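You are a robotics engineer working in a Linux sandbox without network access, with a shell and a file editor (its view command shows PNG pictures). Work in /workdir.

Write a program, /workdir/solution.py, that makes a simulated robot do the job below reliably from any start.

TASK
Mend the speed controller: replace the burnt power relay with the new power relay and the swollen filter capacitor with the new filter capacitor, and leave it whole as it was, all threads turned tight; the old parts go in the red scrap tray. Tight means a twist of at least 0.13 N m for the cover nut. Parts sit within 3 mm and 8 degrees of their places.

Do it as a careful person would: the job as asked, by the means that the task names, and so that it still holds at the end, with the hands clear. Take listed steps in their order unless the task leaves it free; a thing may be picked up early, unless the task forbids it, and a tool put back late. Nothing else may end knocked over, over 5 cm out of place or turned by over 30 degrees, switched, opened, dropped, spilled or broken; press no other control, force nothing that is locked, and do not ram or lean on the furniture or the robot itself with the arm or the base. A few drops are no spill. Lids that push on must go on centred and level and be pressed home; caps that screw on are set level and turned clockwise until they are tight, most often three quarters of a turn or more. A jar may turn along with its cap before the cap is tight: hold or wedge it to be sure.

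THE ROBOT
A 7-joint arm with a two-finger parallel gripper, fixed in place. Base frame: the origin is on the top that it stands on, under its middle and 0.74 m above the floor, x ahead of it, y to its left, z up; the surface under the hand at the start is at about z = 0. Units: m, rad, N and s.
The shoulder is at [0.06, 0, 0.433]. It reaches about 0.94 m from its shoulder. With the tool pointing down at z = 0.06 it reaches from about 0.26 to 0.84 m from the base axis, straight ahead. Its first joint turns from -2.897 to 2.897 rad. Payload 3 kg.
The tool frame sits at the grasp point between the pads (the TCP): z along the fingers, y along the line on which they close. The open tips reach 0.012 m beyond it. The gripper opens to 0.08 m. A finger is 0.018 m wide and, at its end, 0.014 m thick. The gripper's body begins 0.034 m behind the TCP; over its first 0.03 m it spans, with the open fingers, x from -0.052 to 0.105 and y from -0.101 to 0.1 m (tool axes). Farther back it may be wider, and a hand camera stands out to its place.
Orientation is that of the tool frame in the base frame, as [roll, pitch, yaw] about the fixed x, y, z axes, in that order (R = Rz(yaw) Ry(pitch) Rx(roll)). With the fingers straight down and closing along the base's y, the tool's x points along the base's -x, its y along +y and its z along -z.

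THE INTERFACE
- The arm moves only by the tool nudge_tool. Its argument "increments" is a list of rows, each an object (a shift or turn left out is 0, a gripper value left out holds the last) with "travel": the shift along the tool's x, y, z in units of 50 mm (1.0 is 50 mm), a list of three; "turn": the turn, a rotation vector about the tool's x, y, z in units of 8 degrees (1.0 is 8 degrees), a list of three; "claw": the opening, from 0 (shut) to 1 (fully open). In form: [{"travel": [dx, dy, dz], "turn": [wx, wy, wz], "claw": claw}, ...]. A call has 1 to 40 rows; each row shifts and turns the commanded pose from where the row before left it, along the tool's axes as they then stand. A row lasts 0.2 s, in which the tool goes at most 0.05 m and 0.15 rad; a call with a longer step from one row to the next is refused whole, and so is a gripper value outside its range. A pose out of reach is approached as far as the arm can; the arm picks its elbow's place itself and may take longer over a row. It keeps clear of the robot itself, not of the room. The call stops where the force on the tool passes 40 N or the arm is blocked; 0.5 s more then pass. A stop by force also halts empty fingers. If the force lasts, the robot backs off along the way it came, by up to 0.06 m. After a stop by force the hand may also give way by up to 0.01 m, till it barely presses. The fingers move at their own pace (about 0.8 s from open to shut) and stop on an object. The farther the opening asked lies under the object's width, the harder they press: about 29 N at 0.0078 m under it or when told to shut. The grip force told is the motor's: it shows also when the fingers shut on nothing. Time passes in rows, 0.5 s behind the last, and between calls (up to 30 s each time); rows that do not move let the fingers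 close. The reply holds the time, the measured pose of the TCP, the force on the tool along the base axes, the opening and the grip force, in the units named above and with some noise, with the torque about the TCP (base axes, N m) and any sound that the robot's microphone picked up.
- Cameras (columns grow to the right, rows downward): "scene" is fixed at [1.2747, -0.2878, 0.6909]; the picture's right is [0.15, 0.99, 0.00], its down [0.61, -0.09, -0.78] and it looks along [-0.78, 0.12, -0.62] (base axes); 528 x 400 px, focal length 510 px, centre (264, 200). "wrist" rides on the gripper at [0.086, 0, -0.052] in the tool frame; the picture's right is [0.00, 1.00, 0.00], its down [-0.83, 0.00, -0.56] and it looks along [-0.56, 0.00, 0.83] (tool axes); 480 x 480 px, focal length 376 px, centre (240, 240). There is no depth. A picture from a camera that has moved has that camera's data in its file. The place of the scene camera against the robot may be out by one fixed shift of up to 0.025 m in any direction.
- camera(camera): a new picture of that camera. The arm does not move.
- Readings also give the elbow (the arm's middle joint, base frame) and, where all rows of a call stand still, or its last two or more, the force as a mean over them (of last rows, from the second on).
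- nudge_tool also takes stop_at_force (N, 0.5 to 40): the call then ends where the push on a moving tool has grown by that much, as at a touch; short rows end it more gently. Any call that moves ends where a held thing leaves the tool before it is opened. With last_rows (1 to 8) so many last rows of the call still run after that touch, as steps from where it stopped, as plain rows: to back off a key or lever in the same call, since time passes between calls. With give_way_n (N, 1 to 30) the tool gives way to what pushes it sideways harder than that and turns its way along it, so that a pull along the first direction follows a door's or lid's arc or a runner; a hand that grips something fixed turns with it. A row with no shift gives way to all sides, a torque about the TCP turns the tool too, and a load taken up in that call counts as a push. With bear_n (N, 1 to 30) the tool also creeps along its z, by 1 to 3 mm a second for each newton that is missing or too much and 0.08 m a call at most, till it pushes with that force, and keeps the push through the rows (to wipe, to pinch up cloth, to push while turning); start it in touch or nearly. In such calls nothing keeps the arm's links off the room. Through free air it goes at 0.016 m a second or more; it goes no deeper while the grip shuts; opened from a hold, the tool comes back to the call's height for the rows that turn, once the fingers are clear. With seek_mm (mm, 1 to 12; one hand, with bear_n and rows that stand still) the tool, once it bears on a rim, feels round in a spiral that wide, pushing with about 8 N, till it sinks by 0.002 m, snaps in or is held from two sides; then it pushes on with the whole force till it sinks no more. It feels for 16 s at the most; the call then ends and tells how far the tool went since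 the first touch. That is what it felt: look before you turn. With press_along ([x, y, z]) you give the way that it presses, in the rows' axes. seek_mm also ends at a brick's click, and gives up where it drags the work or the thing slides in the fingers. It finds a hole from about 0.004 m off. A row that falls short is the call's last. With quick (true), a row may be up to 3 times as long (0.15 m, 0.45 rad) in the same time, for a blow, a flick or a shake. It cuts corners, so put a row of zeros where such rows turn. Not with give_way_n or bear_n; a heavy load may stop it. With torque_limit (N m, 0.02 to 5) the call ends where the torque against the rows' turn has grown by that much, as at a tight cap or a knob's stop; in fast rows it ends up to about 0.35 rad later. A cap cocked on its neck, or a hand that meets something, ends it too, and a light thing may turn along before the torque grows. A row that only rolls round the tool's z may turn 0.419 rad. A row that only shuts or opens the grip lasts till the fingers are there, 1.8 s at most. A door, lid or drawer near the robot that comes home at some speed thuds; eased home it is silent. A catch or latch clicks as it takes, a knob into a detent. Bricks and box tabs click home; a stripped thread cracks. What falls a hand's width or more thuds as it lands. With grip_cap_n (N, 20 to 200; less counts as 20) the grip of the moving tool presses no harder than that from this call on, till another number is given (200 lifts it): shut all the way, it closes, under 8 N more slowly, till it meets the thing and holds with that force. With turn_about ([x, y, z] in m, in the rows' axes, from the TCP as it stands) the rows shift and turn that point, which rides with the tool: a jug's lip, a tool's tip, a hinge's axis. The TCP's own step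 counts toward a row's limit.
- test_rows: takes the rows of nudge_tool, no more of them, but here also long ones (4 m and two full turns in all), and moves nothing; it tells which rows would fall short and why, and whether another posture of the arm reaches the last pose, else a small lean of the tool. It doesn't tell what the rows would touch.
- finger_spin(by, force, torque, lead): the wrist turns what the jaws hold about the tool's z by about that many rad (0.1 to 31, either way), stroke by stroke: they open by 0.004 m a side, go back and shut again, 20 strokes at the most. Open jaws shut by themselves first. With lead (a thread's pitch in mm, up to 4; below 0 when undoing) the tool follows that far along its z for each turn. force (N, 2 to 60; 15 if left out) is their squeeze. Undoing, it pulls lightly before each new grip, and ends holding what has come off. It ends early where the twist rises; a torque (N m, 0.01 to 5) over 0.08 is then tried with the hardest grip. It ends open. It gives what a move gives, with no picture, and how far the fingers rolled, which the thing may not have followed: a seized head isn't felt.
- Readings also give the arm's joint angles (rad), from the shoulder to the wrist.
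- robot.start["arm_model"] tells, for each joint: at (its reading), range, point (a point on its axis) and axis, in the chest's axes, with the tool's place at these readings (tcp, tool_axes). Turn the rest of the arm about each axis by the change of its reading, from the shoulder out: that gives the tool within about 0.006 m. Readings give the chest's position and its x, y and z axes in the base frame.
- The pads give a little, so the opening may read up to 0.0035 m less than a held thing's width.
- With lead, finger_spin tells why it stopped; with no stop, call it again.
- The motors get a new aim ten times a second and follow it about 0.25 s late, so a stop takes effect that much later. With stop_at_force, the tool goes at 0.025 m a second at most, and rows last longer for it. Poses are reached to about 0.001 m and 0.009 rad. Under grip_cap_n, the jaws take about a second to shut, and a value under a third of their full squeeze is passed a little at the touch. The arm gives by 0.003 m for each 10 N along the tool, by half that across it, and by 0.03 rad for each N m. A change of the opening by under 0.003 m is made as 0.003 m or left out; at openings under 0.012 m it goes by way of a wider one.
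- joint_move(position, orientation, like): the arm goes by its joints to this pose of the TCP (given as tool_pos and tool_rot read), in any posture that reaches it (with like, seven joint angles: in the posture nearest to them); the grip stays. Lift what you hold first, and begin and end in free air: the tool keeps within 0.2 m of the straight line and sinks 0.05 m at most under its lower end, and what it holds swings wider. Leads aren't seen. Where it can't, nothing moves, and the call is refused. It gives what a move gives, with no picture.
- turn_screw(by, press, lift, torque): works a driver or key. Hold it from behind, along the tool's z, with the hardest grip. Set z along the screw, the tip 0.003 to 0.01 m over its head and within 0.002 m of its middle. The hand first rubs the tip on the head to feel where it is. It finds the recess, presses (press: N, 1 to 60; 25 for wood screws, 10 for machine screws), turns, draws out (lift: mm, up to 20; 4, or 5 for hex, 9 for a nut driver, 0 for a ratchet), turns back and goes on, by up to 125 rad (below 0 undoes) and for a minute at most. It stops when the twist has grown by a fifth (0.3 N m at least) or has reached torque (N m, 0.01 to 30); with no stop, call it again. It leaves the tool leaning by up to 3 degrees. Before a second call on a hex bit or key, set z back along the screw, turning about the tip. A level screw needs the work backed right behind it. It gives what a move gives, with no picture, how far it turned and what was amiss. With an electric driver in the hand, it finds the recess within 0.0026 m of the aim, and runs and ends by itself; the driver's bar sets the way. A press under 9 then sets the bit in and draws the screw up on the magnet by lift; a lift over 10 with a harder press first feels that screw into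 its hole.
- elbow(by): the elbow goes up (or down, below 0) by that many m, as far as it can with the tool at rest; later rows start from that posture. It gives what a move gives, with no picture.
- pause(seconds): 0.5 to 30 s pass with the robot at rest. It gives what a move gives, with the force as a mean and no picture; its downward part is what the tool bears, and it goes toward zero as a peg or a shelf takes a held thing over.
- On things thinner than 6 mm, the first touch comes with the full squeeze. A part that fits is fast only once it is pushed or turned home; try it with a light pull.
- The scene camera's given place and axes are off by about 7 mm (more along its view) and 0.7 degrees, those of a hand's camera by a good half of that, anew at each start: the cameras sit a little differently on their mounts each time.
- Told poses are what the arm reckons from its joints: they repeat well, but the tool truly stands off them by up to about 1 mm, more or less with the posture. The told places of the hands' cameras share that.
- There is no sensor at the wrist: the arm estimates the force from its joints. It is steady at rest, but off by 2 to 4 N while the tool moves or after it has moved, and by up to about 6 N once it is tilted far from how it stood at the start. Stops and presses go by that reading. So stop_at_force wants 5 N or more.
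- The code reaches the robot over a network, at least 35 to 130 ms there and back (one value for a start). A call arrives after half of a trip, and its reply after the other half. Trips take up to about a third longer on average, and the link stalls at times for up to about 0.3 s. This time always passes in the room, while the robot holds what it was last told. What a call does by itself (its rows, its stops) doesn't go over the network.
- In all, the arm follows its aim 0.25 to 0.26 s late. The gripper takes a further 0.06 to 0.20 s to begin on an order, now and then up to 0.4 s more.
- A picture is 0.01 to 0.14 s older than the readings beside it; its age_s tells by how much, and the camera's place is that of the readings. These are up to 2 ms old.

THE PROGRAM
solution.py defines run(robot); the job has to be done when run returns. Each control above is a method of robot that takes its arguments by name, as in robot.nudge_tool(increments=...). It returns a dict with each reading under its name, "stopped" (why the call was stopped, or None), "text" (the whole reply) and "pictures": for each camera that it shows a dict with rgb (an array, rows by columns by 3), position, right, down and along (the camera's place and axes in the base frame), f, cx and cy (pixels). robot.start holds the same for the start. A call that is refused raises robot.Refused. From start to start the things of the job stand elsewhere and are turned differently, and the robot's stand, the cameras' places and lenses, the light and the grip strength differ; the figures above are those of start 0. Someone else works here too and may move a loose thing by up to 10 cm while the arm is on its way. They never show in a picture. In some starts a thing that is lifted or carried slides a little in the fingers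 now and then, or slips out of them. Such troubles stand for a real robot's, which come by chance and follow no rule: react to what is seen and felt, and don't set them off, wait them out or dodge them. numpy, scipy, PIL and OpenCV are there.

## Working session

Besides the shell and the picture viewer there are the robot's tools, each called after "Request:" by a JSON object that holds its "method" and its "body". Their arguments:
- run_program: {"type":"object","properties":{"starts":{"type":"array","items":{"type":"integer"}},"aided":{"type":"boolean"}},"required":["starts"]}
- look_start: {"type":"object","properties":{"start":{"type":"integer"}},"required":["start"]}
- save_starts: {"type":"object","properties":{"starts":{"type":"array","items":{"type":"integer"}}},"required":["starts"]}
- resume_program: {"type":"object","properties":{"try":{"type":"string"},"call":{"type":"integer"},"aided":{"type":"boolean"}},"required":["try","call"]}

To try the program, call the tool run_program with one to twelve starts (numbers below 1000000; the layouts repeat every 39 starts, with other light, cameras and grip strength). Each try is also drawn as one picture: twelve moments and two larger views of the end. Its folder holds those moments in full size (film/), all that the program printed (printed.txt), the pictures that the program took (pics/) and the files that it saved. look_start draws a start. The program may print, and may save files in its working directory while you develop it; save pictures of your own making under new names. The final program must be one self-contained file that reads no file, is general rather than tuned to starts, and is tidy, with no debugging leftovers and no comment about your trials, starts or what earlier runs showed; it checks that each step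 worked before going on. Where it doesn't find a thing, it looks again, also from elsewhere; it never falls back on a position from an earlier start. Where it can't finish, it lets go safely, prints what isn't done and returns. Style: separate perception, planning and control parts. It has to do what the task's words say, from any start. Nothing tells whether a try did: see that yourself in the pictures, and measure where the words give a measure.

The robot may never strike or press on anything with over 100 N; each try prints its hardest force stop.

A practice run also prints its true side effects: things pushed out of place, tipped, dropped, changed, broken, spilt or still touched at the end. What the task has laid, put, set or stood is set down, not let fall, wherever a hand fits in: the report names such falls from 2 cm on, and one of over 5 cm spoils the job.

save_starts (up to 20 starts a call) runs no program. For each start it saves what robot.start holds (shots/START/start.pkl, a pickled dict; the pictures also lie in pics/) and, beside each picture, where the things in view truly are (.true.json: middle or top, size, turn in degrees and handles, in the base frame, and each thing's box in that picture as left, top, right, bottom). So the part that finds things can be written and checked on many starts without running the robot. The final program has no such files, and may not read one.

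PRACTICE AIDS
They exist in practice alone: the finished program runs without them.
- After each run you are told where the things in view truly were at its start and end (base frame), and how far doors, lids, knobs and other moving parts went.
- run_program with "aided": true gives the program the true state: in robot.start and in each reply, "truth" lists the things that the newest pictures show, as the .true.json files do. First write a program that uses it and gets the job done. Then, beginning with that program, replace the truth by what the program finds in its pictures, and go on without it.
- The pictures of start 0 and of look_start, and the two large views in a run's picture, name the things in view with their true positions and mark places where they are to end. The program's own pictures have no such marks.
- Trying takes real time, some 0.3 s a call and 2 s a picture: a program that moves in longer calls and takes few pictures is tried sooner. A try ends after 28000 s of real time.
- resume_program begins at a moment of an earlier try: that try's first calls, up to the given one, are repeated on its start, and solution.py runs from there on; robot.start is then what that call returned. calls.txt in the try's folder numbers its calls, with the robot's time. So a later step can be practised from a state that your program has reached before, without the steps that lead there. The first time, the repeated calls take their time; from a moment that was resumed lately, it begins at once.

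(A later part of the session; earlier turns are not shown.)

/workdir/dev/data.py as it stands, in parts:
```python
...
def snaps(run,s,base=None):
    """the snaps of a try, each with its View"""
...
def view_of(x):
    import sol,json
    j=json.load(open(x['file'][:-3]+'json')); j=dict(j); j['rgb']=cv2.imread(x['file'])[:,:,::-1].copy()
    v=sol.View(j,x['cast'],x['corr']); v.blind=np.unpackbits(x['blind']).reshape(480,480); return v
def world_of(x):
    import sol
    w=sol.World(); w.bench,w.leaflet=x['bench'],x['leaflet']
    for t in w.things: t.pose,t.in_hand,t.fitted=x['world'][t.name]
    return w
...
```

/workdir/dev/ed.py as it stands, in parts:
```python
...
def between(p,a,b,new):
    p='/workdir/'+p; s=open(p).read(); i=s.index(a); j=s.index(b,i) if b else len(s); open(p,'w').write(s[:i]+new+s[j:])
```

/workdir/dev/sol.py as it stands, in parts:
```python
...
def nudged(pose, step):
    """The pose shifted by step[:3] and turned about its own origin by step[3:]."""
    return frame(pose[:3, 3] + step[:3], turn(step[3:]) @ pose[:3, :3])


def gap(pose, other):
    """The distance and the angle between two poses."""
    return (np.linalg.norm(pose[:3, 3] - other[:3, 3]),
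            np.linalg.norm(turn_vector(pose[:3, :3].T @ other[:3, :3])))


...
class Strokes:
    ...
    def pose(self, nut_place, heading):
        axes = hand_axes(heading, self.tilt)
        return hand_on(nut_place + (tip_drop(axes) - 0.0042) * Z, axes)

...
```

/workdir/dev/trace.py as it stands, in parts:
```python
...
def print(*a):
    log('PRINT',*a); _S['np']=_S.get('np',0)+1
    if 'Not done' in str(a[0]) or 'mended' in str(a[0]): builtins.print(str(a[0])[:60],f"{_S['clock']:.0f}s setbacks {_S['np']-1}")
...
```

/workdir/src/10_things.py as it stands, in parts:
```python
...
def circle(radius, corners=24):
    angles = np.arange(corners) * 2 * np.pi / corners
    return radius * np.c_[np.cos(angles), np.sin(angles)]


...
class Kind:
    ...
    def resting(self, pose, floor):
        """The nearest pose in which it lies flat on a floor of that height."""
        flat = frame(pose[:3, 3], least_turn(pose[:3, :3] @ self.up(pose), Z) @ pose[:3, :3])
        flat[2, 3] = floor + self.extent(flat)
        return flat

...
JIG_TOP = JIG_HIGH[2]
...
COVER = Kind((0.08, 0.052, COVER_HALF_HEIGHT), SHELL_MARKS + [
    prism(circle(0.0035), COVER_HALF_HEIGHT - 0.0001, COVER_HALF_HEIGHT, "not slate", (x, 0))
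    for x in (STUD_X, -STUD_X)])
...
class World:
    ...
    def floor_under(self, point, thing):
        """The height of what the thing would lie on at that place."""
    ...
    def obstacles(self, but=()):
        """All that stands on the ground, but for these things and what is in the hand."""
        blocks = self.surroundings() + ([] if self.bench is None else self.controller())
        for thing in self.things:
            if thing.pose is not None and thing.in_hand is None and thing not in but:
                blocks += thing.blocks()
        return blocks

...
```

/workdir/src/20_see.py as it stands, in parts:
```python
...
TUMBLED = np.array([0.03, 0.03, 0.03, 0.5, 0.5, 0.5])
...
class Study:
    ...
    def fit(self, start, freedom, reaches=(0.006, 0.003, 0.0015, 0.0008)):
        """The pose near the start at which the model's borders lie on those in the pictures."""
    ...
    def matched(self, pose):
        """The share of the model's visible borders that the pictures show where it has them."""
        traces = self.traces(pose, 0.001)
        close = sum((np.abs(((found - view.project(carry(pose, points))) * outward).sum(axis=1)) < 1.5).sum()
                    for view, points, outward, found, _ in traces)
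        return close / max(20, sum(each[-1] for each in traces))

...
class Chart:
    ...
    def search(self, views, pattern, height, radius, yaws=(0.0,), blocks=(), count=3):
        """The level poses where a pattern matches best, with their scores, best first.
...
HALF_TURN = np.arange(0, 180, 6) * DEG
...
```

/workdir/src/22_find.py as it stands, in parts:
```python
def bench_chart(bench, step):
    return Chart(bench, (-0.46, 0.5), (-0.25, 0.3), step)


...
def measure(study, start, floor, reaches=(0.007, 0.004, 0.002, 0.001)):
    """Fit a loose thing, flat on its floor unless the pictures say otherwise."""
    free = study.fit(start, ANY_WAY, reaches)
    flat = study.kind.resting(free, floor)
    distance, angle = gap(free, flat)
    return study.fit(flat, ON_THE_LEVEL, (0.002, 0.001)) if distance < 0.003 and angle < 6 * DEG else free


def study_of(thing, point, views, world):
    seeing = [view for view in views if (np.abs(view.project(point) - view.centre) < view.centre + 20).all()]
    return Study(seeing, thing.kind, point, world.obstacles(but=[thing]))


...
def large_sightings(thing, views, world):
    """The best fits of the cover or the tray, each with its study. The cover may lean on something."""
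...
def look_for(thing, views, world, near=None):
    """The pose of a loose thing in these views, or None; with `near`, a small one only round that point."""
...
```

```bash
cd /workdir && cat src/44_skills.py; cat dev/trace.py
```

```text
class Mechanic:
    """The skills of the repair. Each checks its own outcome and raises a Setback if it has failed."""

    MOST_TURNING, THREAD_TURNING = 60.0, 39.0
    NUT_OPENING = 0.033
    TIGHT_TWIST = 0.16

    def __init__(self, hand, scout):
        self.hand, self.scout = hand, scout
        self.arm, self.planner, self.world = hand.arm, hand.planner, hand.world

    # Taking and putting down

    def pick(self, thing, grasp):
        """Take a thing from above, square to its top, and lift it clear."""
        above = HOVER * thing.pose[:3, :3] @ thing.kind.up(thing.pose)
        self.hand.travel(shifted(grasp.tool(thing.pose), above))
        self.arm.claw(grasp.opening)
        self.scout.recheck(thing)
        self.hand.move(shifted(grasp.tool(thing.pose), above))
        if self.hand.lower(grasp.tool(thing.pose)) > 0.003:
            raise Setback(f"something is in the way to the {thing.name}")
        height = STUD_TOP - 0.012 if thing.kind is COVER and not self.planner.lies_clear(thing) else 0.035
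        self.hand.grip(thing, grasp)
        self.hand.rise(height, 0.03)
        self.scout.measure_load()

    def goal_for_load(self, goals_for):
        load = self.world.held()
        cost, goal = self.planner.best_goal(load, self.hand.grasp, goals_for(self.hand.grasp))
        if not np.isfinite(cost):
            raise Setback(f"the hand gets to no place for the {load.name}")
        return goal

    def put_down(self, goals_for):
        """Set the held thing down at the best of its goals."""
        world, load, grasp = self.world, self.world.held(), self.hand.grasp
        goal = self.goal_for_load(goals_for)
        self.hand.travel(shifted(grasp.tool(goal), 0.035 * Z))
        if world.in_tray(goal) and has_gone(world.tray, [self.scout.snap()], world):
            self.scout.survey()
            raise Setback("the scrap tray is not where it was")
        self.scout.measure_load()
        floor = goal[2, 3] - load.kind.extent(goal)
        hanging = self.arm.aim @ load.in_hand
        drop = hanging[2, 3] - load.kind.extent(hanging) - floor
        if self.hand.lower(shifted(self.arm.aim, -drop * Z), beyond=0.005) > 0.008:
            raise Setback(f"something is in the way under the {load.name}")
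        self.hand.release()
        load.pose = load.kind.resting(load.pose, floor)
        self.hand.rise(0.045)

    def parking(self, thing):
        """A function that gives, for a grasp, the goals at which a thing may wait."""
        if thing.kind is COVER:
            goals = self.planner.cover_goals(thing)
            return lambda grasp: goals
        spots = self.planner.spots(thing)
        return lambda grasp: self.planner.goals_on(spots, thing.kind, grasp)

    def transfer(self, thing, grasps, goals_for):
        """Take the thing and set it down at a goal; tell whether there was a way to."""
        grasp = self.planner.choose(thing, grasps, goals_for)
        if grasp:
            self.pick(thing, grasp)
            self.put_down(goals_for)
        return grasp is not None

    def bring(self, thing, goals_for):
        """Carry the thing, the way up it is, to one of the goals."""
        kind, pose = thing.kind, thing.pose
        if self.transfer(thing, grasps_on(kind, pose, SMALL_TILTS), goals_for):
            return
        awkward = grasps_on(kind, pose, ALL_TILTS, askews=(0, 14, -14, 28, -28), raises=(0, 0.004, 0.008))
        if thing.fitted or kind is COVER or not self.transfer(thing, awkward, goals_for):
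            raise Setback(f"the hand finds no way to move the {thing.name}")

    def lay_better(self, thing, goals_for, tilts):
        """Give a thing that is not upright a quarter turn, or else move it to where the next grasp is easier."""
        kind, flat = thing.kind, thing.kind.resting(thing.pose, 0.0)
        if thing.upright:
            following = self.planner.serving(thing, grasps_on(kind, flat, tilts), goals_for)
        elif self.transfer(thing, grasps_on(kind, thing.pose, QUARTER_TURN_TILTS, True), self.parking(thing)):
            return
        else:
            following = grasps_on(kind, flat, (-33, 50), quarter_turn=True)
        goals = self.planner.staging_goals(thing, following)
        self.bring(thing, lambda grasp: goals)

    def take_upright(self, thing, goals_for, tilts=SMALL_TILTS):
        """Take a loose thing so that it can be brought upright to a goal, standing it up first if need be."""
        for _ in range(6):
            views = self.scout.inspect(thing)
            if thing.upright:
                old = self.world.old_one.get(thing)
                if old and is_worn(thing, views):
                    thing.pose, old.pose = old.pose, thing.pose
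                    raise Setback(f"what was taken for the {thing.name} is the {old.name}")
                if thing.kind is RELAY and lettering_side(thing, views) < 0:
                    thing.pose = thing.pose @ level((0, 0, 0), np.pi)
                grasp = self.planner.choose(thing, grasps_on(thing.kind, thing.pose, tilts), goals_for)
                if grasp:
                    return self.pick(thing, grasp)
            self.lay_better(thing, goals_for, tilts)
        raise Setback(f"the {thing.name} could not be stood up")

    def let_go(self, anywhere):
        """After a setback: draw the hand back and set down what it holds, if need be right below."""
        self.arm.rest(2)
        self.hand.check_load()
        load = self.world.held()
        if not load:
            self.arm.claw(max(0.03, self.arm.opening + 0.006))
        self.hand.rise(np.clip(0.16 - self.arm.pose[2, 3], 0, 0.075))
        if load:
            self.scout.measure_load()
            try:
                self.put_down(self.parking(load))
            except Setback:
                if not (anywhere and self.world.held()):
                    raise
                self.hand.lower(shifted(self.arm.aim, -self.arm.aim[2, 3] * Z))
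                self.hand.release()
                self.hand.rise()

    # The parts that plug in

    def plug_in(self, part, socket, place):
        """Fetch a new part and press it into its socket."""
        def seats(pose):
            yaws = np.arange(0, 360, 20) * DEG if part.kind.is_round else [0]
            return lambda grasp: [(pose @ level((0, 0, part.kind.half[2]), yaw), 0) for yaw in yaws]

        pose = self.world.bench @ frame((*place, BOARD_TOP))
        self.take_upright(part, seats(pose))
        grasp = self.hand.grasp
        seat = self.goal_for_load(seats(pose))
        hover = shifted(grasp.tool(seat), HOVER * Z)
        found = self.scout.measure_fixture(
            socket, pose, [self.planner.side_view(hover, seat[:3, 3], grasp.width), hover])
        if found is None:
            raise Setback(f"the socket for the {part.name} does not show")
        seat = found @ inverse(pose) @ seat
        if self.scout.measure_load() < 0.45 or not np.isfinite(self.planner.best_goal(part, grasp, [(seat, 0)])[0]):
            raise Setback(f"the {part.name} has slid in the fingers")
        self.hand.move(shifted(grasp.tool(seat), HOVER * Z))
        self.arm.sounds = ""
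        self.find_way_in(grasp.tool(seat), SOCKET_TOP - BOARD_TOP)
        self.hand.release()
        self.hand.rise(0.03)
        part.pose, part.fitted = seat, self.press_home(carry(seat, part.kind.half[2] * Z))
        self.hand.rise()
        if not part.fitted:
            raise Setback(f"the {part.name} did not click home")

    def press_home(self, top):
        """Press on a part's top with shut fingers, harder each time; tell whether it has clicked."""
        axes = self.arm.aim[:3, :3]
        lowest = (np.clip(-0.2 * axes[2, 0], -0.007, 0.007), 0, 0.012)
        touch = frame(top - axes @ lowest, axes)
        self.hand.move(shifted(touch, 0.008 * Z), claw=0.0)
        for force in (16, 26, 34):
            self.arm.glide(shifted(touch, -0.02 * Z), 0.008, stop_at_force=force)
            self.hand.move(shifted(touch, 0.004 * Z), 0.03)
            if "snap" in self.arm.sounds:
                return True
        return False

    def find_way_in(self, goal, depth):
        """Lower the load to a goal that lies so deep in its seat, trying round about if it meets the rim."""
        offsets = np.vstack([(0, 0), circle(0.0011, 6), circle(0.0021, 10)])
        for offset in offsets:
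            target = shifted(goal, (*offset, 0))
            above = shifted(target, (depth + 0.004) * Z)
            self.hand.lower(above)
            self.hand.steady(above)
            if self.hand.lower(shifted(self.arm.aim, -(depth + 0.004) * Z), beyond=0.002, force=8) < depth - 0.0028:
                return
        raise Setback(f"the {self.world.held().name} does not go in")

    # The cover

    def refit_cover(self):
        """Fetch the cover and lower it over the studs."""
        world, cover = self.world, self.world.cover
        board = self.scout.measure_fixture(
            BOARD, world.bench @ frame((0, 0, BOARD_TOP)), self.planner.views_from_above(0.17)[::2])
        if board is None:
            raise Setback("the board does not show")
        world.set_bench(level((*board[:2, 3], 0), yaw_of(board)))
        seat = world.bench @ frame((0, 0, COVER_SEAT))
        self.take_upright(cover, lambda grasp: [(seat, 0)])
        grasp = self.hand.grasp
        self.hand.travel(shifted(grasp.tool(seat), (STUD_TOP - 0.008) * Z))
        self.scout.measure_load()
        self.hand.move(shifted(grasp.tool(seat), (STUD_TOP - 0.008) * Z))
        self.find_way_in(grasp.tool(seat), 0.014)
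        self.scout.measure_load()
        if self.arm.pose[2, 3] - grasp.tool(seat)[2, 3] > 0.003:
            raise Setback("the cover does not go down")
        self.hand.release()
        cover.pose, cover.fitted = seat, True
        self.hand.rise()

    # The nuts

    def pull(self):
        """Pull lightly at a nut; tell whether it comes along."""
        start, before = self.arm.aim, self.arm.pose[2, 3]
        self.arm.glide(shifted(start, 0.0028 * Z), rest=1)
        free = self.arm.pose[2, 3] - before > 0.0016
        if free:
            free = self.arm.glide(shifted(start, 0.008 * Z), 0.008, stop_at_force=6)
        if not free:
            self.arm.glide(start)
        return free

    def stroke(self, strokes, place, start, angle):
        """Open the jaws round the nut, go to the start heading, grip and turn by the angle."""
        heading = np.arctan2(-self.arm.aim[0, 1], self.arm.aim[1, 1])
        back = (start - strokes.low) - ((heading - strokes.low + 1) % (2 * np.pi) - 1)
        done = self.arm.follow(strokes.arc(self.arm.aim, place, back), claw=self.NUT_OPENING)
        self.arm.trust_readings(0.5)
        pose = strokes.pose(place, start)
        done = done and self.arm.glide(pose)
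        done = done and self.arm.follow(strokes.arc(pose, place, angle), claw=0.0)
        if not done:
            raise Setback(f"the hand was stopped at the nut ({self.arm.stopped})")
        if abs(self.arm.opening - 0.021) > 0.003:
            raise Setback("the jaws missed the nut")

    def measure_nut(self, nut, strokes, headings):
        """Measure a nut on its stud, from above it at these headings."""
        self.arm.claw(self.NUT_OPENING)
        found = self.scout.measure_fixture(
            NUT, nut.pose, [shifted(strokes.pose(nut.place, heading), HOVER * Z) for heading in headings], [nut])
        if found is None:
            nut.lose()
            raise Setback(f"the {nut.name} is not on its stud")
        nut.pose = found

    def come_to_nut(self, nut, undoing):
        """Bring the open jaws round a nut on its stud; give the strokes for it."""
        strokes = self.planner.strokes(nut, nut.place)
        headings = (strokes.high, strokes.low) if undoing else (strokes.low, strokes.high)
        self.measure_nut(nut, strokes, headings)
        pose = strokes.pose(nut.place, headings[1])
        self.hand.move(shifted(pose, HOVER * Z))
        if self.hand.lower(pose) > 0.002:
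            raise Setback(f"something is in the way to the {nut.name}")
        return strokes

    def unscrew(self, nut):
        """Undo a nut and lift it off its stud."""
        strokes = self.come_to_nut(nut, undoing=True)
        for _ in range(int(self.MOST_TURNING / strokes.span) + 1):
            self.stroke(strokes, nut.place, strokes.low, strokes.span)
            in_hand = inverse(self.arm.pose) @ nut.pose
            nut.pose = shifted(nut.pose, THREAD_PITCH * strokes.span / (2 * np.pi) * Z)
            if nut.place[2] > NUT_SEAT + 0.003 and self.pull():
                self.hand.hold(nut, Grasp(in_hand, 2 * NUT.half[0], Z), in_hand)
                self.hand.rise(0.025)
                self.scout.measure_load()
                return
        raise Setback(f"the {nut.name} does not come off")

    def start_nut(self, nut, stud_x):
        """Fetch a nut, set it on its stud and turn it until the thread has caught; give the strokes."""
        tip = self.world.bench @ frame((stud_x, 0, STUD_TOP))
        strokes = self.planner.strokes(nut, tip[:3, 3])
        on_tip = (NUT_ON_TIP - STUD_TOP) * Z

        def seats(grasp):
            yaw = strokes.high - np.arctan2(-grasp.in_hand[1, 0], grasp.in_hand[1, 1])
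            return [(level(tip[:3, 3] + on_tip, yaw), 0)]

        self.take_upright(nut, seats, [strokes.tilt / DEG])
        grasp = self.hand.grasp
        seat = self.goal_for_load(seats)
        hover = shifted(grasp.tool(seat), HOVER * Z)
        found = self.scout.measure_fixture(STUD, tip, [strokes.arc(hover, tip[:3, 3], -strokes.span)[-1], hover])
        if found is None:
            raise Setback("a stud does not show")
        seat[:2, 3] = found[:2, 3]
        if self.scout.measure_load() < 0.45 or not np.isfinite(self.planner.best_goal(nut, grasp, [(seat, 0)])[0]):
            raise Setback(f"the {nut.name} has slid in the fingers")
        self.hand.move(shifted(grasp.tool(seat), HOVER * Z))
        self.hand.lower(shifted(grasp.tool(seat), 0.005 * Z))
        self.hand.steady(shifted(grasp.tool(seat), 0.005 * Z))
        if self.hand.lower(shifted(self.arm.aim, -0.005 * Z), beyond=0.003) > 0.003:
            raise Setback(f"the {nut.name} does not sit on its stud")
        pressed = shifted(self.arm.aim, (self.arm.pose[2, 3] - self.arm.aim[2, 3] - 0.001) * Z)
        self.arm.glide(pressed)
        self.arm.follow(strokes.arc(pressed, seat[:3, 3], -strokes.span))
        self.hand.check_load()
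        nut.pose, nut.in_hand, nut.fitted = seat, None, True
        return strokes

    def creep(self, strokes, place, steps):
        """Turn clockwise in small steps; give for each the twist that the wrist's lag stands for."""
        lags = []
        for _ in range(steps):
            self.arm.follow(strokes.arc(self.arm.aim, place, -0.025))
            lags.append(turn_vector(self.arm.pose[:3, :3] @ self.arm.aim[:3, :3].T)[2])
        return np.array(lags) / self.arm.GIVE

    def resisting_twist(self, strokes, place):
        """The twist that a nut withstands. It comes in waves as the pads slip over the nut's ribs."""
        self.stroke(strokes, place, strokes.high, -0.25)
        loaded = np.convolve(self.creep(strokes, place, 24), np.ones(6) / 6, "valid").max()
        self.arm.follow(strokes.arc(self.arm.aim, place, 0.6), claw=self.NUT_OPENING)
        self.arm.follow(strokes.arc(self.arm.aim, place, -0.15))
        return loaded - self.creep(strokes, place, 12).mean()

    def tighten(self, nut, strokes):
        """Turn a nut until the fingers slip on it; make sure of the twist and that it is down on the cover."""
        for turned in np.arange(strokes.span, self.MOST_TURNING, strokes.span):
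            self.stroke(strokes, nut.place, strokes.high, -strokes.span)
            drop = min(THREAD_PITCH * strokes.span / (2 * np.pi), max(0.0, nut.place[2] - NUT_SEAT))
            nut.pose = shifted(nut.pose, -drop * Z)
            if turned >= self.THREAD_TURNING and self.resisting_twist(strokes, nut.place) > self.TIGHT_TWIST:
                break
        else:
            raise Setback(f"the {nut.name} does not come tight")
        self.hand.rise()
        self.measure_nut(nut, strokes, (strokes.high, strokes.low))
        if nut.place[2] > NUT_SEAT + 0.003:
            self.unscrew(nut)
            raise Setback(f"the {nut.name} has jammed on its thread")


# ---- development tail ----
import pickle,os,sys,time,traceback,copy,builtins
RESUME=None
STOP_AFTER=None
_L=open('log.txt','w',buffering=1); _S=dict(calls=0,clock=0,truth={},depth=0,snaps=[],rep=None,last=None)
np.set_printoptions(precision=1,suppress=True,linewidth=200)
def log(*a): builtins.print(f"{_S['calls']:4d} {_S['clock']:6.1f} "+'  '*_S['depth']+' '.join(str(x) for x in a),file=_L)
def print(*a):
    log('PRINT',*a); _S['np']=_S.get('np',0)+1
    if 'Not done' in str(a[0]) or 'mended' in str(a[0]): builtins.print(str(a[0])[:60],f"{_S['clock']:.0f}s setbacks {_S['np']-1}")
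NAMES={'cover':'vented cover','first nut':'cover nut','second nut':'cover nut','burnt relay':'burnt power relay','swollen capacitor':'swollen filter capacitor','new relay':'new power relay','new capacitor':'new filter capacitor','scrap tray':'scrap tray'}
class Spy:
    def __init__(s,r): s.r=r; s.start=r.start; s.Refused=r.Refused
    def __getattr__(s,n):
        def f(**k):
            try: rep=getattr(s.r,n)(**k)
            except s.r.Refused as e: log('! REFUSED',n,str(e)[:80],k if n=='joint_move' else ''); raise
            _S['calls']+=1; _S['clock']=rep.get('clock',_S['clock'])
            if n=='camera': _S['truth']=rep.get('truth') or []
            else:
                _S['last']=rep
                if rep['stopped'] or rep.get('heard') or 'short' in rep['text']: log('!',n,(rep['stopped'] or '')[:70],rep.get('heard') or '','SHORT '+rep['text'][:200] if 'short' in rep['text'] else '','F',rep['wrist_force'],'z',rep['tool_pos'][2],'o',rep['opening'])
            return rep
        return f
def B(p):
    w=_S['rep'].world
    if p is None: return 'None'
    if w.bench is None: return str(p[:3,3]*1000)
    l=inverse(w.bench)@p; return f'{l[:3,3]*1000} up{np.degrees(np.arccos(np.clip(l[2,2],-1,1))):.0f} yaw{yaw_of(l)/DEG:.0f}'
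def err(th,pose=None):
    pose=pose if pose is not None else (th.pose if th.in_hand is None else _S['rep'].hand.arm.pose@th.in_hand)
    if pose is None: return f'{th.name} LOST'
    c=[t for t in _S['truth'] if t['name']==NAMES[th.name]]
    if not c: return f'{th.name} {B(pose)}'
    p=pose[:3,3]+(0.007*pose[:3,2] if th.kind is COVER else 0); t=min(c,key=lambda t:np.linalg.norm(p-t['centre']))
    return f"{th.name} {B(pose)} err{(p-t['centre'])*1000} t{t['tilt']}"
def wrap(cls,name,after=None):
    f=getattr(cls,name)
    def g(self,*a,**k):
        log(name,*[x.name for x in a if isinstance(x,Thing)]); _S['depth']+=1
        try:
            r=f(self,*a,**k)
            if after: log('=',after(self,r,*a,**k))
            return r
        finally: _S['depth']-=1
    setattr(cls,name,g)
def post(cls,name,after):
    f=getattr(cls,name)
    def g(self,*a,**k):
        r=f(self,*a,**k); t=after(self,r,*a,**k)
        if t: log(name,t)
        return r
    setattr(cls,name,g)
def _snap(s,v):
    w=s.world; _S['snaps'].append(dict(call=_S['calls'],by=[f.name for f in traceback.extract_stack() if f.name not in ('g','<lambda>')][-7:-1],tool=s.arm.pose,q=s.arm.posture,opening=s.arm.opening,truth=_S['truth'],cast=s.cast,corr=s.correction,blind=np.packbits(v.blind),
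        world={t.name:(t.pose,t.in_hand,t.fitted) for t in w.things},bench=w.bench,leaflet=w.leaflet))
post(Scout,'snap',_snap)
post(Study,'matched',lambda s,r,p:_S.update(m=round(r,2)))
for n in ('pick','put_down','lay_better','let_go','plug_in','refit_cover','unscrew','start_nut','tighten','take_upright'): wrap(Mechanic,n)
wrap(Scout,'find_bench',lambda s,r:f"{s.correction[:3,3]*1000} m{_S['m']} cast {s.cast.round(2).tolist()}")
post(Scout,'take_stock',lambda s,r,v:' | '.join(err(t) for t in s.world.loose()))
wrap(Scout,'inspect',lambda s,r,t:err(t))
post(Scout,'recheck',lambda s,r,t:f"{err(t)} m{_S['m']}")
post(Scout,'measure_load',lambda s,r:(lambda t:f"{t.in_hand[:3,3]*1000} pitch{np.degrees(np.arctan2(t.in_hand[0,2],-t.in_hand[2,2])):.1f} m{r:.2f} {err(t)}")(s.world.held()))
post(Scout,'measure_fixture',lambda s,r,k,p,*a:f"{B(r)} moved {None if r is None else (r-p)[:3,3]*1000} m{_S['m']}")
post(Hand,'lower',lambda s,r,g,*a,**k:f"left {r*1000:.1f} off{(s.arm.pose-g)[:2,3]*1000} F{_S['last']['wrist_force']}")
post(Hand,'grip',lambda s,r,t,g:f"o{s.arm.opening} f{_S['last']['finger_force']} tilt{np.degrees(np.arcsin(s.arm.pose[2,0])):.0f} askew{g.askew/DEG:.0f} planned{g.in_hand[:3,3]*1000}")
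post(Hand,'release',lambda s,r:f"{B(s.arm.pose)}")
post(Mechanic,'creep',lambda s,r,*a:' '.join(f'{x*100:.0f}' for x in r))
post(Mechanic,'pull',lambda s,r:f"{r}")
post(Mechanic,'stroke',lambda s,r,k,p,a,b:f"{b:.1f} off{(s.arm.pose-s.arm.aim)[:3,3]*1000} F{_S['last']['wrist_force']} o{s.arm.opening}")
post(TaskPlanner,'strokes',lambda s,r,*a:f"tilt{r.tilt/DEG:.0f} span{r.span:.1f}")
post(Mechanic,'resisting_twist',lambda s,r,*a:f"{r:.3f}")
_iw=is_worn
def is_worn(p,v):
    x=_iw(p,v); log('worn',x); return x
NUTLOG=True
_st=Mechanic.stroke
def stroke(s,k,p,a,b):
    _st(s,k,p,a,b)
    if NUTLOG and b<0:
        s.arm.picture('scene'); c=[t for t in _S['truth'] if t['name']=='cover nut' and np.linalg.norm(p-t['centre'])<0.02]
        log('  nut',[(t['centre'][2],t['yaw'],t['tilt']) for t in c])
        _S['k']=_S.get('k',0)+1
        if _S['k']==4:
            s.resisting_twist(k,p)
Mechanic.stroke=stroke
_ti=Mechanic.tighten
def tighten(s,*a): _S['k']=0; return _ti(s,*a)
Mechanic.tighten=tighten
_ls=lettering_side
def lettering_side(r,v):
    x=_ls(r,v); log('lettering',round(float(x),4)); return x
_attempt=Repair.attempt
def attempt(self,name,step):
    arm=self.hand.arm; r=arm.robot; arm.robot=None; pickle.dump(self,open(f"state{_S['calls']}.pkl",'wb')) if False else pickle.dump(dict(things={t.name:(t.pose,t.in_hand,t.fitted) for t in self.world.things},w={k:getattr(self.world,k) for k in ('bench','leaflet','bare_table')},cast=self.scout.cast,corr=self.scout.correction,mount=self.scout.told_mount,aim=arm.aim,step=name,start=_S['start']),open(f"state{_S['calls']}.pkl",'wb')); arm.robot=r
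    log('STEP',name); _S['depth']=1
    try: ok=_attempt(self,name,step)
    finally: _S['depth']=0; pickle.dump(_S['snaps'],open('snaps.pkl','wb'))
    if name==STOP_AFTER: raise SystemExit
    return ok
Repair.attempt=attempt
def run(robot):
    spy=Spy(robot); st=None
    if RESUME:
        import glob
        st=pickle.load(open(f'/workdir/runs/{RESUME[0]}/state{RESUME[1]}.pkl','rb')); _S['calls']=RESUME[1]; spy.start=st['start']
    _S['start']=spy.start
    rep=_S['rep']=Repair(spy)
    if st:
        for t in rep.world.things: t.pose,t.in_hand,t.fitted=st['things'][t.name]
        for k,v in st['w'].items(): setattr(rep.world,k,v)
        rep.world.chart=bench_chart(rep.world.bench,0.003); rep.scout.cast,rep.scout.correction=st['cast'],st['corr']; rep.hand.arm.aim=st['aim']; rep.hand.arm.rest()
        steps=rep.steps(); steps=steps[[n for n,_ in steps].index(st['step']):]; rep.steps=lambda:steps
    try:
        left=rep.carry_out()
        print("Not done: " + "; ".join(left) if left else "The controller is mended.")
    except SystemExit: pass
    except Exception: log(traceback.format_exc()); builtins.print('CRASH',traceback.format_exc()[-300:])
```

```bash
cd /workdir && cat dev/ed.py dev/t15.py dev/t8.py dev/t11.py dev/data.py; cat dev/sb.sh dev/lg.sh dev/mk.sh
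```

```text
def sub(p,a,b,n=1):
    p='/workdir/'+p; s=open(p).read(); assert a in s,(p,a); open(p,'w').write(s.replace(a,b) if n==0 else s.replace(a,b,n))
def between(p,a,b,new):
    p='/workdir/'+p; s=open(p).read(); i=s.index(a); j=s.index(b,i) if b else len(s); open(p,'w').write(s[:i]+new+s[j:])
from data import *
from sol import *
import time
np.set_printoptions(precision=1,suppress=True)
def test(run,s,lo,hi):
    S=[x for x in snaps(run,s) if lo<=x['call']<=hi]; w=world_of(S[-1]); views=[view_of(x) for x in S]; t=w.cover; t.pose=None; t.in_hand=None
    tr=[q for x in S for q in x['truth'] if q['name']=='vented cover'][0]; t0=time.time()
    p=look_for(t,views,w)
    if p is None: print(s,lo,hi,'LOST',f'{time.time()-t0:.1f}s'); return
    st=study_of(t,p[:3,3],views,w); print(s,lo,hi,len(views),(carry(p,0.007*Z)-tr['centre'])*1000,f"up{np.degrees(np.arccos(min(1,p[2,2]))):.0f}/{tr['tilt']} l{st.likeness(p)[0]:.2f} m{st.matched(p):.2f} {time.time()-t0:.1f}s")
if __name__=='__main__':
  for lo,hi in ((184,190),(193,193),(193,196),(193,199),(213,213),(213,216),(213,219),(220,228)): test(22,15,lo,hi)
  test(21,2,413,419); test(21,10,496,502); test(21,5,532,545); test(22,16,531,538)
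from data import *
from sol import *
import sys
np.set_printoptions(precision=1,suppress=True)
def test(run,s,lo,hi,name,near=False):
    S=[x for x in snaps(run,s) if lo<=x['call']<=hi]; w=world_of(S[-1]); views=[view_of(x) for x in S]
    t=[t for t in w.things if t.name==name][0]
    trs=[q for x in S for q in x['truth'] if q['name']==NAMES[name]]
    if name.endswith('nut'): trs=sorted(trs,key=lambda q:-q['tilt'])
    tr=trs[0]
    for o in w.things:
        if o.name in ('swollen capacitor',) and o is not t and not o.fitted: o.pose=level(np.array([q for x in S for q in x['truth'] if q['name']==NAMES[o.name]][0]['centre']))
    t.pose=None; p=look_for(t,views,w,np.array(tr['centre']) if near else None)
    if p is None: print(s,lo,name,'LOST'); return
    t.pose=p; st=study_of(t,t.place,views,w)
    print(s,lo,name,len(views),(p[:3,3]-tr['centre'])*1000,f"up{np.degrees(np.arccos(p[2,2])):.0f}/{tr['tilt']} l{st.likeness(p)[0]:.2f} m{st.matched(p):.2f} gone",has_gone(t,views,w), 'worn',is_worn(t,views) if t.upright and t.kind is not NUT else '', p[:3,2])
for a in ((0,805,815),(3,899,908),(7,856,865),(11,789,798)): test(21,*a,'swollen capacitor'); test(21,*a,'burnt relay')
test(21,2,401,411,'new capacitor')
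test(21,9,558,570,'first nut'); test(21,9,570,580,'first nut'); test(21,8,205,230,'second nut'); test(21,4,562,571,'first nut',True); test(21,4,645,660,'first nut')
test(20,27,397,403,'new capacitor'); test(20,13,348,357,'new relay',True)
from data import *
from sol import *
import sys
np.set_printoptions(precision=0,suppress=True)
run=int(sys.argv[1]); n=bad=0
for s in map(int,sys.argv[2:]):
    S=snaps(run,s); groups=[]; 
    for i,x in enumerate(S):
        if 'overview' in x['by'] and 'find_bench' not in x['by']:
            if groups and groups[-1][-1]==i-1 and len(groups[-1])<3: groups[-1].append(i)
            else: groups.append([i])
    for g in groups[:6]:
        if len(g)<3: continue
        G=[S[i] for i in g]; views=[view_of(x) for x in G]; w=world_of(S[min(g[-1]+1,len(S)-1)])
        for t in w.loose():
            trs=[q for x in G for q in x['truth'] if q['name']==NAMES[t.name]]
            if not trs or t.pose is None: continue
            keep=t.pose; t.pose=None; p=look_for(t,views,w); t.pose=keep; n+=1
            if p is None: print(s,G[0]['call'],t.name,'LOST',trs[0]['tilt']); bad+=1; continue
            c=p[:3,3]+(0.007*Z if t.kind is COVER else 0); tr=min(trs,key=lambda q:np.linalg.norm(c-q['centre'])); e=(c-tr['centre'])*1000; up=np.degrees(np.arccos(np.clip(p[2,2],-1,1)))
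            if np.linalg.norm(e)>5 or abs(up-tr['tilt'])>20: print(s,G[0]['call'],t.name,e,round(up),tr['tilt']); bad+=1
print(n,'bad',bad)
import pickle,glob,numpy as np,cv2
def load(run,s): return pickle.load(open(glob.glob(f'/workdir/runs/{run:03d}_start{s}/**/data.pkl',recursive=True)[0],'rb'))
def mont(ims,cols,out='/workdir/tmp/m1.png',size=None):
    ims=[cv2.resize(i,(size,size*i.shape[0]//i.shape[1]),interpolation=cv2.INTER_AREA if size<i.shape[1] else cv2.INTER_CUBIC) if size else i for i in ims]
    h=max(i.shape[0] for i in ims); w=max(i.shape[1] for i in ims); M=np.zeros(((len(ims)+cols-1)//cols*h,cols*w,3),np.uint8)
    for k,i in enumerate(ims): M[k//cols*h:k//cols*h+i.shape[0],k%cols*w:k%cols*w+i.shape[1]]=i
    cv2.imwrite(out,M[:,:,::-1])
def overlay(view,kind,pose,im=None,col=(255,255,0),z=1):
    import sol
    if im is None: im=cv2.resize(np.uint8(np.clip(view.rgb,0,255)),None,fx=z,fy=z,interpolation=cv2.INTER_CUBIC)
    for solid,c in kind.marks:
        e=solid.border(sol.carry(sol.inverse(pose),view.eye),c)
        for a,b in (view.project(sol.carry(pose,e))+0.5)*z-0.5: cv2.line(im,np.int32(a*16),np.int32(b*16),col,1,cv2.LINE_AA,4)
    return im
def crop(view,kind,pose,half=0.025,size=200):
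    c=view.project(pose[:3,3]); r=half*view.scale(pose[:3,3]); z=max(1,int(round(size/(2*r))))
    im=overlay(view,kind,pose,z=z); P=int(r*z)+2; im=cv2.copyMakeBorder(im,P,P,P,P,0); u,v=np.clip(np.int32(c*z),0,479*z)
    return cv2.resize(im[v:v+2*P,u:u+2*P],(size,size))
def snaps(run,s,base=None):
    """the snaps of a try, each with its View"""
    import sol,json
    d=base or f'/workdir/runs/{run:03d}_start{s}'
    S=pickle.load(open(d+'/snaps.pkl','rb')); fs=sorted(glob.glob(d+'/pics/*_wrist.png'),key=lambda f:int(f.split('/')[-1].split('_')[0]))
    fs=[f for f in fs if not f.endswith('/000_wrist.png')]
    for x,f in zip(S,fs):
        x['file']=f
    return S
def view_of(x):
    import sol,json
    j=json.load(open(x['file'][:-3]+'json')); j=dict(j); j['rgb']=cv2.imread(x['file'])[:,:,::-1].copy()
    v=sol.View(j,x['cast'],x['corr']); v.blind=np.unpackbits(x['blind']).reshape(480,480); return v
def world_of(x):
    import sol
    w=sol.World(); w.bench,w.leaflet=x['bench'],x['leaflet']
    for t in w.things: t.pose,t.in_hand,t.fitted=x['world'][t.name]
    return w
def rebuild(run,s,call):
    """world, planner, snap at the last snap up to that call"""
    import sol
    d=f'/workdir/runs/{run:03d}_start{s}'
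    x=[x for x in snaps(run,s) if x['call']<=call][-1]
    st=pickle.load(open(sorted(glob.glob(d+'/state*.pkl'),key=lambda f:int(f.split('state')[-1][:-4]))[1],'rb'))
    w=world_of(x); w.chart=sol.bench_chart(w.bench,0.003); w.bare_table=st['w']['bare_table']
    return w,sol.TaskPlanner(sol.Kinematics(st['start']),w),x,st
NAMES={'cover':'vented cover','first nut':'cover nut','second nut':'cover nut','burnt relay':'burnt power relay','swollen capacitor':'swollen filter capacitor','new relay':'new power relay','new capacitor':'new filter capacitor','scrap tray':'scrap tray'}
def patch(x,point,half=0.025,size=200,label=None,v=None):
    v=v or view_of(x); point=np.array(point); r=int(half*v.scale(point)); u=np.int32(v.project(point))
    if (u<0).any() or (u>479).any(): return None
    c=cv2.resize(cv2.copyMakeBorder(np.uint8(np.clip(v.rgb,0,255)),r,r,r,r,0)[u[1]:u[1]+2*r,u[0]:u[0]+2*r],(size,size),interpolation=cv2.INTER_CUBIC)
    cv2.putText(c,str(label if label is not None else x['call']),(2,12),0,0.45,(255,255,0),1); return c
#!/bin/bash
# sb.sh run: setbacks of all starts of a run
for d in $(ls -d /workdir/runs/$(printf %03d $1)_start* | sort -V); do echo "== ${d##*_}"; grep -E 'PRINT|Traceback' $d/log.txt | sed 's/  */ /g; s/PRINT //' | awk '{k=$0; sub(/^ ?[0-9]+ [0-9.]+ /,"",k); if(k==p){n++}else{if(p!="")print c" "substr(p,1,110)(n>1?" x"n:""); p=k;n=1;c=$1}} END{print c" "substr(p,1,60)(n>1?" x"n:"")}' | grep -v 'is mended'; done
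#!/bin/bash
# lg.sh run start from to [width]
f=$(printf "/workdir/runs/%03d_start%d/log.txt" $1 $2)
awk -v a=${3:-0} -v b=${4:-99999} '$1>=a && $1<=b' $f | sed 's/stopped in row [0-9]*: the force on the tool changed by as much as was aske*d*/touch/; s/nudge_tool //; s/  */ /g; s/\[ /[/g' | grep -v "${SKIP:-^$}" | cut -c1-${5:-150}
#!/bin/bash
# mk.sh [tail]: build dev/sol.py (pure) and solution.py (pure + tail)
cd /workdir; cat src/[0-9]*.py > dev/sol.py; cat dev/sol.py $1 > solution.py; python3 -m pyflakes dev/sol.py 2>/dev/null | head
```

```bash
cd /workdir/dev && cat > e.py <<'EOF'
from ed import *
between('src/22_find.py','def large_sightings','def look_for','''def large_sightings(thing, views, world):
    """The best fits of the cover or the tray, each with its study. The cover may lean on something."""
    kind = thing.kind
    peaks = bench_chart(world.bench, 0.004).search(
        views, cover_pattern if kind is COVER else tray_pattern, JIG_TOP + 2 * kind.half[2], 0.12, HALF_TURN,
        world.obstacles(but=[thing]), count=2)
    guesses = [kind.resting(pose, world.floor_under(pose[:3, 3], thing)) for score, pose in peaks if score > 0.3]
    for guess in guesses + ([] if thing.pose is None else [thing.pose]):
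        study, floor = study_of(thing, guess[:3, 3], views, world), world.floor_under(guess[:3, 3], thing)
        poses = [measure(study, guess, floor)]
        if kind is COVER and guess is not thing.pose and study.matched(poses[0]) < 0.8:
            leans = np.vstack([(0, 0), circle(0.25, 4), circle(0.55, 8)])
            for lean, yaw in itertools.product(leans, (0, -0.3, 0.3)):
                start = nudged(guess, np.r_[0, 0, 0.025, lean, yaw])
                poses.append(measure(study, study.fit(start, TUMBLED, (0.03, 0.03, 0.02, 0.015, 0.01)), floor))
        best = max(poses, key=study.matched)
        if study.matched(best) > 0.5:
            yield study, best


''')
EOF
python3 e.py && ./mk.sh && cat >> t15.py <<'EOF'
  S=[x for x in snaps(22,15) if 213<=x['call']<=219]; w=world_of(S[-1]); views=[view_of(x) for x in S]; t=w.cover; t.pose=None; t.in_hand=None
  t.pose=look_for(t,views[:1],w); p=look_for(t,views,w); print(p is not None and gap(p,t.pose))
EOF
python3 t15.py; python3 t8.py
```

```text
15 184 190 3 [ 0.4  0.  -4.4] up28/31 l0.96 m0.86 0.9s
15 193 193 1 [ 0.8 -0.3  0. ] up30/31 l0.98 m0.88 1.7s
15 193 196 2 [ 0.8 -0.4  0. ] up30/31 l0.98 m0.87 1.8s
15 193 199 3 [ 0.8 -0.3  0.2] up30/31 l0.98 m0.87 3.0s
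15 213 213 1 [ 1.  -1.1 -0.6] up30/31 l0.98 m0.92 1.8s
15 213 216 2 [ 1.2 -1.2  0.3] up30/31 l0.98 m0.89 1.7s
15 213 219 LOST 1.2s
15 220 228 3 [ 0.9 -0.6 -0.4] up30/31 l0.97 m0.86 2.8s
2 413 419 LOST 2.7s
10 496 502 LOST 0.9s
5 532 545 3 [ 0.3 -1.2 -0.3] up10/10 l0.98 m0.84 2.6s
16 531 538 3 [-0.3  0.4  0. ] up0/0 l0.97 m0.85 0.6s
(np.float64(0.0011363084959501541), np.float64(0.0023915182380318443))
0 805 swollen capacitor 3 [ 1.6  1.8 -2. ] up0/0 l0.70 m0.76 gone False worn True [0. 0. 1.]
0 805 burnt relay 3 [ 2.3  1.9 -0. ] up0/0 l0.66 m0.82 gone False worn True [-0. -0.  1.]
3 899 swollen capacitor 3 [ 1.3 -0.1 -2. ] up0/0 l0.81 m0.85 gone False worn True [ 0. -0.  1.]
3 899 burnt relay 3 [ 0.9 -0.7 -0. ] up0/0 l0.86 m0.90 gone False worn True [-0.  0.  1.]
7 856 swollen capacitor 3 [-0.6 -2.5 -2.2] up9/0 l0.69 m0.69 gone False worn True [0.  0.2 1. ]
7 856 burnt relay 3 [-0.3  0.1 -0. ] up0/0 l0.78 m0.99 gone False worn True [-0.  0.  1.]
11 789 swollen capacitor 3 [ 2.3 -0.5 -2.3] up6/0 l0.63 m0.86 gone False worn True [-0.1  0.   1. ]
11 789 burnt relay 3 [-0.3  1.1 -0. ] up0/0 l0.67 m0.96 gone False worn True [ 0. -0.  1.]
2 401 new capacitor 3 [-0.1 -0.9 -0. ] up90/90 l0.96 m0.83 gone False worn  [ 1.  -0.2  0. ]
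9 558 first nut 4 [-1.4 -2.3 -0.5] upnan/180 l0.65 m0.62 gone False worn  [ 0. -0. -1.]
9 570 first nut 4 [-0.6 -0.8 -0.5] up180/180 l0.98 m0.88 gone False worn  [ 0. -0. -1.]
8 205 second nut 9 [-0.5  1.5 -0.5] up180/180 l0.79 m0.80 gone False worn  [-0.  0. -1.]
4 562 first nut 3 [ 0.3 -0.3 -0. ] up90/90 l1.01 m0.85 gone False worn  [-0.6  0.8 -0. ]
4 645 first nut LOST
27 397 new capacitor 2 [-1.4  1.6 -1.5] up8/0 l0.58 m0.84 gone False worn False [ 0.1 -0.1  1. ]
13 348 new relay 3 [ 0.9 -0.3 -0. ] up0/0 l0.84 m0.99 gone False worn False [0. 0. 1.]/workdir/dev/t8.py:16: RuntimeWarning: invalid value encountered in arccos
  print(s,lo,name,len(views),(p[:3,3]-tr['centre'])*1000,f"up{np.degrees(np.arccos(p[2,2])):.0f}/{tr['tilt']} l{st.likeness(p)[0]:.2f} m{st.matched(p):.2f} gone",has_gone(t,views,w), 'worn',is_worn(t,views) if t.upright and t.kind is not NUT else '', p[:3,2])
```

```bash
cd /workdir/dev && cat plansim.py; (time python3 plansim.py 12 20 21 23 17 37 9) 2>&1 | tail -30
```

```text
import sys,json,time,glob,pickle; sys.path.insert(0,'/workdir/dev')
from sol import *
def setup(s,rng):
    st=pickle.load(open(f'/workdir/shots/{s}/start.pkl','rb')); T={}
    for f in glob.glob(f'/workdir/shots/{s}/**/*.true.json',recursive=True):
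        j=json.load(open(f)); j=j['things'] if isinstance(j,dict) else j
        for t in j: T.setdefault(t['name'],t)
    w=World(); c=T['vented cover']; b=level((*c['centre'][:2],0),c['yaw']*DEG)
    if b[:2,0]@b[:2,3]>0: b=b@level((0,0,0),np.pi)
    w.assume_closed(b); w.chart=bench_chart(b,0.003); x,y=w.chart.x,w.chart.y
    w.bare_table=np.float32((abs(x)<0.48)&(y>-0.21)&(y<0.15)&~((abs(x)<0.305)&(y>-0.135)&(y<0.12)))
    w.leaflet=b@frame((0,0.14,0),turn(-LEAFLET_LEAN*X))
    t=T.get('scrap tray'); w.tray.pose=level(t['centre'],t['yaw']*DEG) if t else b@frame((0.19,0.02,0.019))
    for th,n in ((w.new_relay,'new power relay'),(w.new_capacitor,'new filter capacitor')):
        t=T.get(n) or dict(centre=carry(b,(0.15 if th is w.new_relay else 0.22,-0.085,0.02)),tilt=90)
        R=turn((rng.integers(2)*np.pi+t.get('yaw',0)*DEG)*Z)@turn(t['tilt']*DEG*(X if th.kind.is_round or t['centre'][2]<0.02 else Y))
        th.pose=th.kind.resting(frame(t['centre'],R),w.floor_under(np.array(t['centre']),th))
    return w,TaskPlanner(Kinematics(st),w)
import os; FLIP=os.environ.get("FLIP")
def sim(s):
    w,pl=setup(s%39,np.random.default_rng(s)); out=[]; B=lambda p:tuple((carry(inverse(w.bench),p[:3,3])[:2]*100).round().astype(int).tolist())
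    class M(Mechanic):
        def __init__(s): s.planner,s.world=pl,w
        def transfer(s,thing,grasps,goals_for):
            g=pl.choose(thing,grasps,goals_for)
            if not g: r=pl.rank(thing,grasps); out.append(f'x{len(r)}/{len(goals_for(r[0])) if r else 0}'); return False
            a=g.tool(thing.pose); out.append(f'a{g.askew/DEG:.0f}') if g.askew else 0; c,goal=pl.best_goal(thing,g,goals_for(g)); tl=lambda p:int(np.degrees(np.arcsin(p[2,0])))
            out.append(f'{tl(a)}>{tl(g.tool(goal))}{B(goal)}'.replace(' ','')); thing.pose=thing.kind.resting(goal,goal[2,3]-thing.kind.extent(goal)); thing.fitted=False; return True
    m=M(); t0=time.time(); S=[]
    try:
        for n in w.nuts:
            k=pl.strokes(n,n.place); S.append(k); g=Grasp(inverse(k.pose(n.place,k.high))@n.pose,0.022,Z,0); c,goal=pl.best_goal(n,g,m.parking(n)(g)); n.pose=goal; n.fitted=False
            out.append(f'N{k.tilt/DEG:.0f}/{k.span:.1f}{B(goal)}'.replace(' ',''))
        out.append('C'); m.bring(w.cover,m.parking(w.cover))
        for old,new,place,L in ((w.old_relay,w.new_relay,RELAY_PLACE,'R'),(w.old_capacitor,w.new_capacitor,CAPACITOR_PLACE,'K')):
            out.append('|'+L); sp=pl.tray_spots(old); m.bring(old,lambda g:pl.goals_on(sp,old.kind,g)); out[-1]=out[-1].split('(')[0]
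            pose=w.bench@frame((*place,BOARD_TOP+new.kind.half[2])); G=[(pose@level((0,0,0),y*DEG),0) for y in (range(0,360,20) if new.kind.is_round else [0])]
            for i in range(6):
                if new.upright and m.transfer(new,grasps_on(new.kind,new.pose,SMALL_TILTS),lambda g:G): out[-1]=out[-1].split('(')[0]; new.fitted=True; break
                m.lay_better(new,lambda g:G,SMALL_TILTS)
            else: raise Setback('never')
        seat=w.bench@frame((0,0,COVER_SEAT)); out.append('|')
        if not m.transfer(w.cover,grasps_on(COVER,w.cover.pose,SMALL_TILTS),lambda g:[(seat,0)]): raise Setback('cover')
        out.pop()
        for n,k in zip(w.nuts,S):
            if FLIP: n.pose=NUT.resting(n.pose@frame(rotation=turn(np.pi*X)),n.place[2]-0.0065)
            w.cover.pose=seat; w.cover.fitted=True; w.old_relay.fitted=False; tip=carry(w.bench,((STUD_X if n is w.nuts[0] else -STUD_X),0,NUT_ON_TIP))
            seats=lambda g:[(level(tip,k.high-np.arctan2(-g.in_hand[1,0],g.in_hand[1,1])),0)]; out.append('|n')
            for i in range(6):
                if n.upright and m.transfer(n,grasps_on(NUT,n.pose,[k.tilt/DEG]),seats): out[-1]=out[-1].split('(')[0]; n.fitted=True; break
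                m.lay_better(n,seats,[k.tilt/DEG])
            else: raise Setback('nut')
    except Setback as e: out.append(f'FAIL {e}')
    return f'{s} '+' '.join(out)+f' {time.time()-t0:.0f}s'
if __name__=='__main__':
    from multiprocessing import Pool
    with Pool(2) as p:
        for r in p.imap(sim,map(int,sys.argv[1:])): print(r,flush=True)
12 N0/3.6(16,-17) N-8/1.4(24,-17) C 0>0(36,-13) |R 0>0 x0/0 x0/0 a-28 -6>-6(14,-9) -30>47(14,-9) 0>0 |K 0>0 x0/0 0>0(14,-9) -29>46(14,-9) 0>0 | |n 0>0 |n -8>-8 18s
20 N0/3.6(6,-17) N0/3.6(-2,-17) C 0>0(-16,2) |R 0>0 x0/0 x0/0 a-28 0>0(12,-9) 49>-32(26,-7) 0>0 |K 0>0 -23>53(20,-9) 0>0 | |n 0>0 |n 0>0 17s
21 N0/3.6(14,-9) N-14/1.6(6,-17) C 0>0(39,-13) |R -8>-8 x0/0 x0/0 a-28 0>0(26,7) -35>40(34,7) -7>-7 |K 0>0 -30>47(18,-17) 0>0 | |n 0>0 |n -13>-13 14s
23 N0/3.6(14,-17) N-8/1.4(26,-7) C 0>0(38,-13) |R 0>0 x0/0 0>0(34,7) -30>47(34,7) 0>0 |K 0>0 -29>53(18,-9) 0>0 | |n 0>0 |n -8>-7 11s
17 N0/3.6(-4,-17) N0/3.6(-12,-17) C 0>0(-16,2) |R 0>0 -29>53(12,-9) 0>0 |K 0>0 -23>53(12,-9) 0>0 | |n 0>0 |n 0>0 13s
37 N0/3.6(4,-17) N0/3.6(-4,-17) C 0>0(-16,2) |R 0>0 -23>53(14,-9) 0>0 |K 8>8 x0/0 -8>-8(16,-9) 49>-32(16,-9) 0>0 | |n 0>0 |n 0>0 13s
9 N0/3.6(8,-17) N-14/1.6(20,-7) C 0>0(40,-13) |R 8>8 -24>53(12,-9) x14/1 0>0(12,-9) 7>8 |K 0>0 x0/0 0>0(14,-9) 50>-33(14,-9) 0>0 | |n 0>0 |n -13>-13 11s

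real	0m53.349s
user	1m38.461s
sys	0m1.192s
```

```bash
cd /workdir && dev/mk.sh dev/trace.py && python3 -m pyflakes solution.py | head
```

```text
python3.13: No module named pyflakes
```

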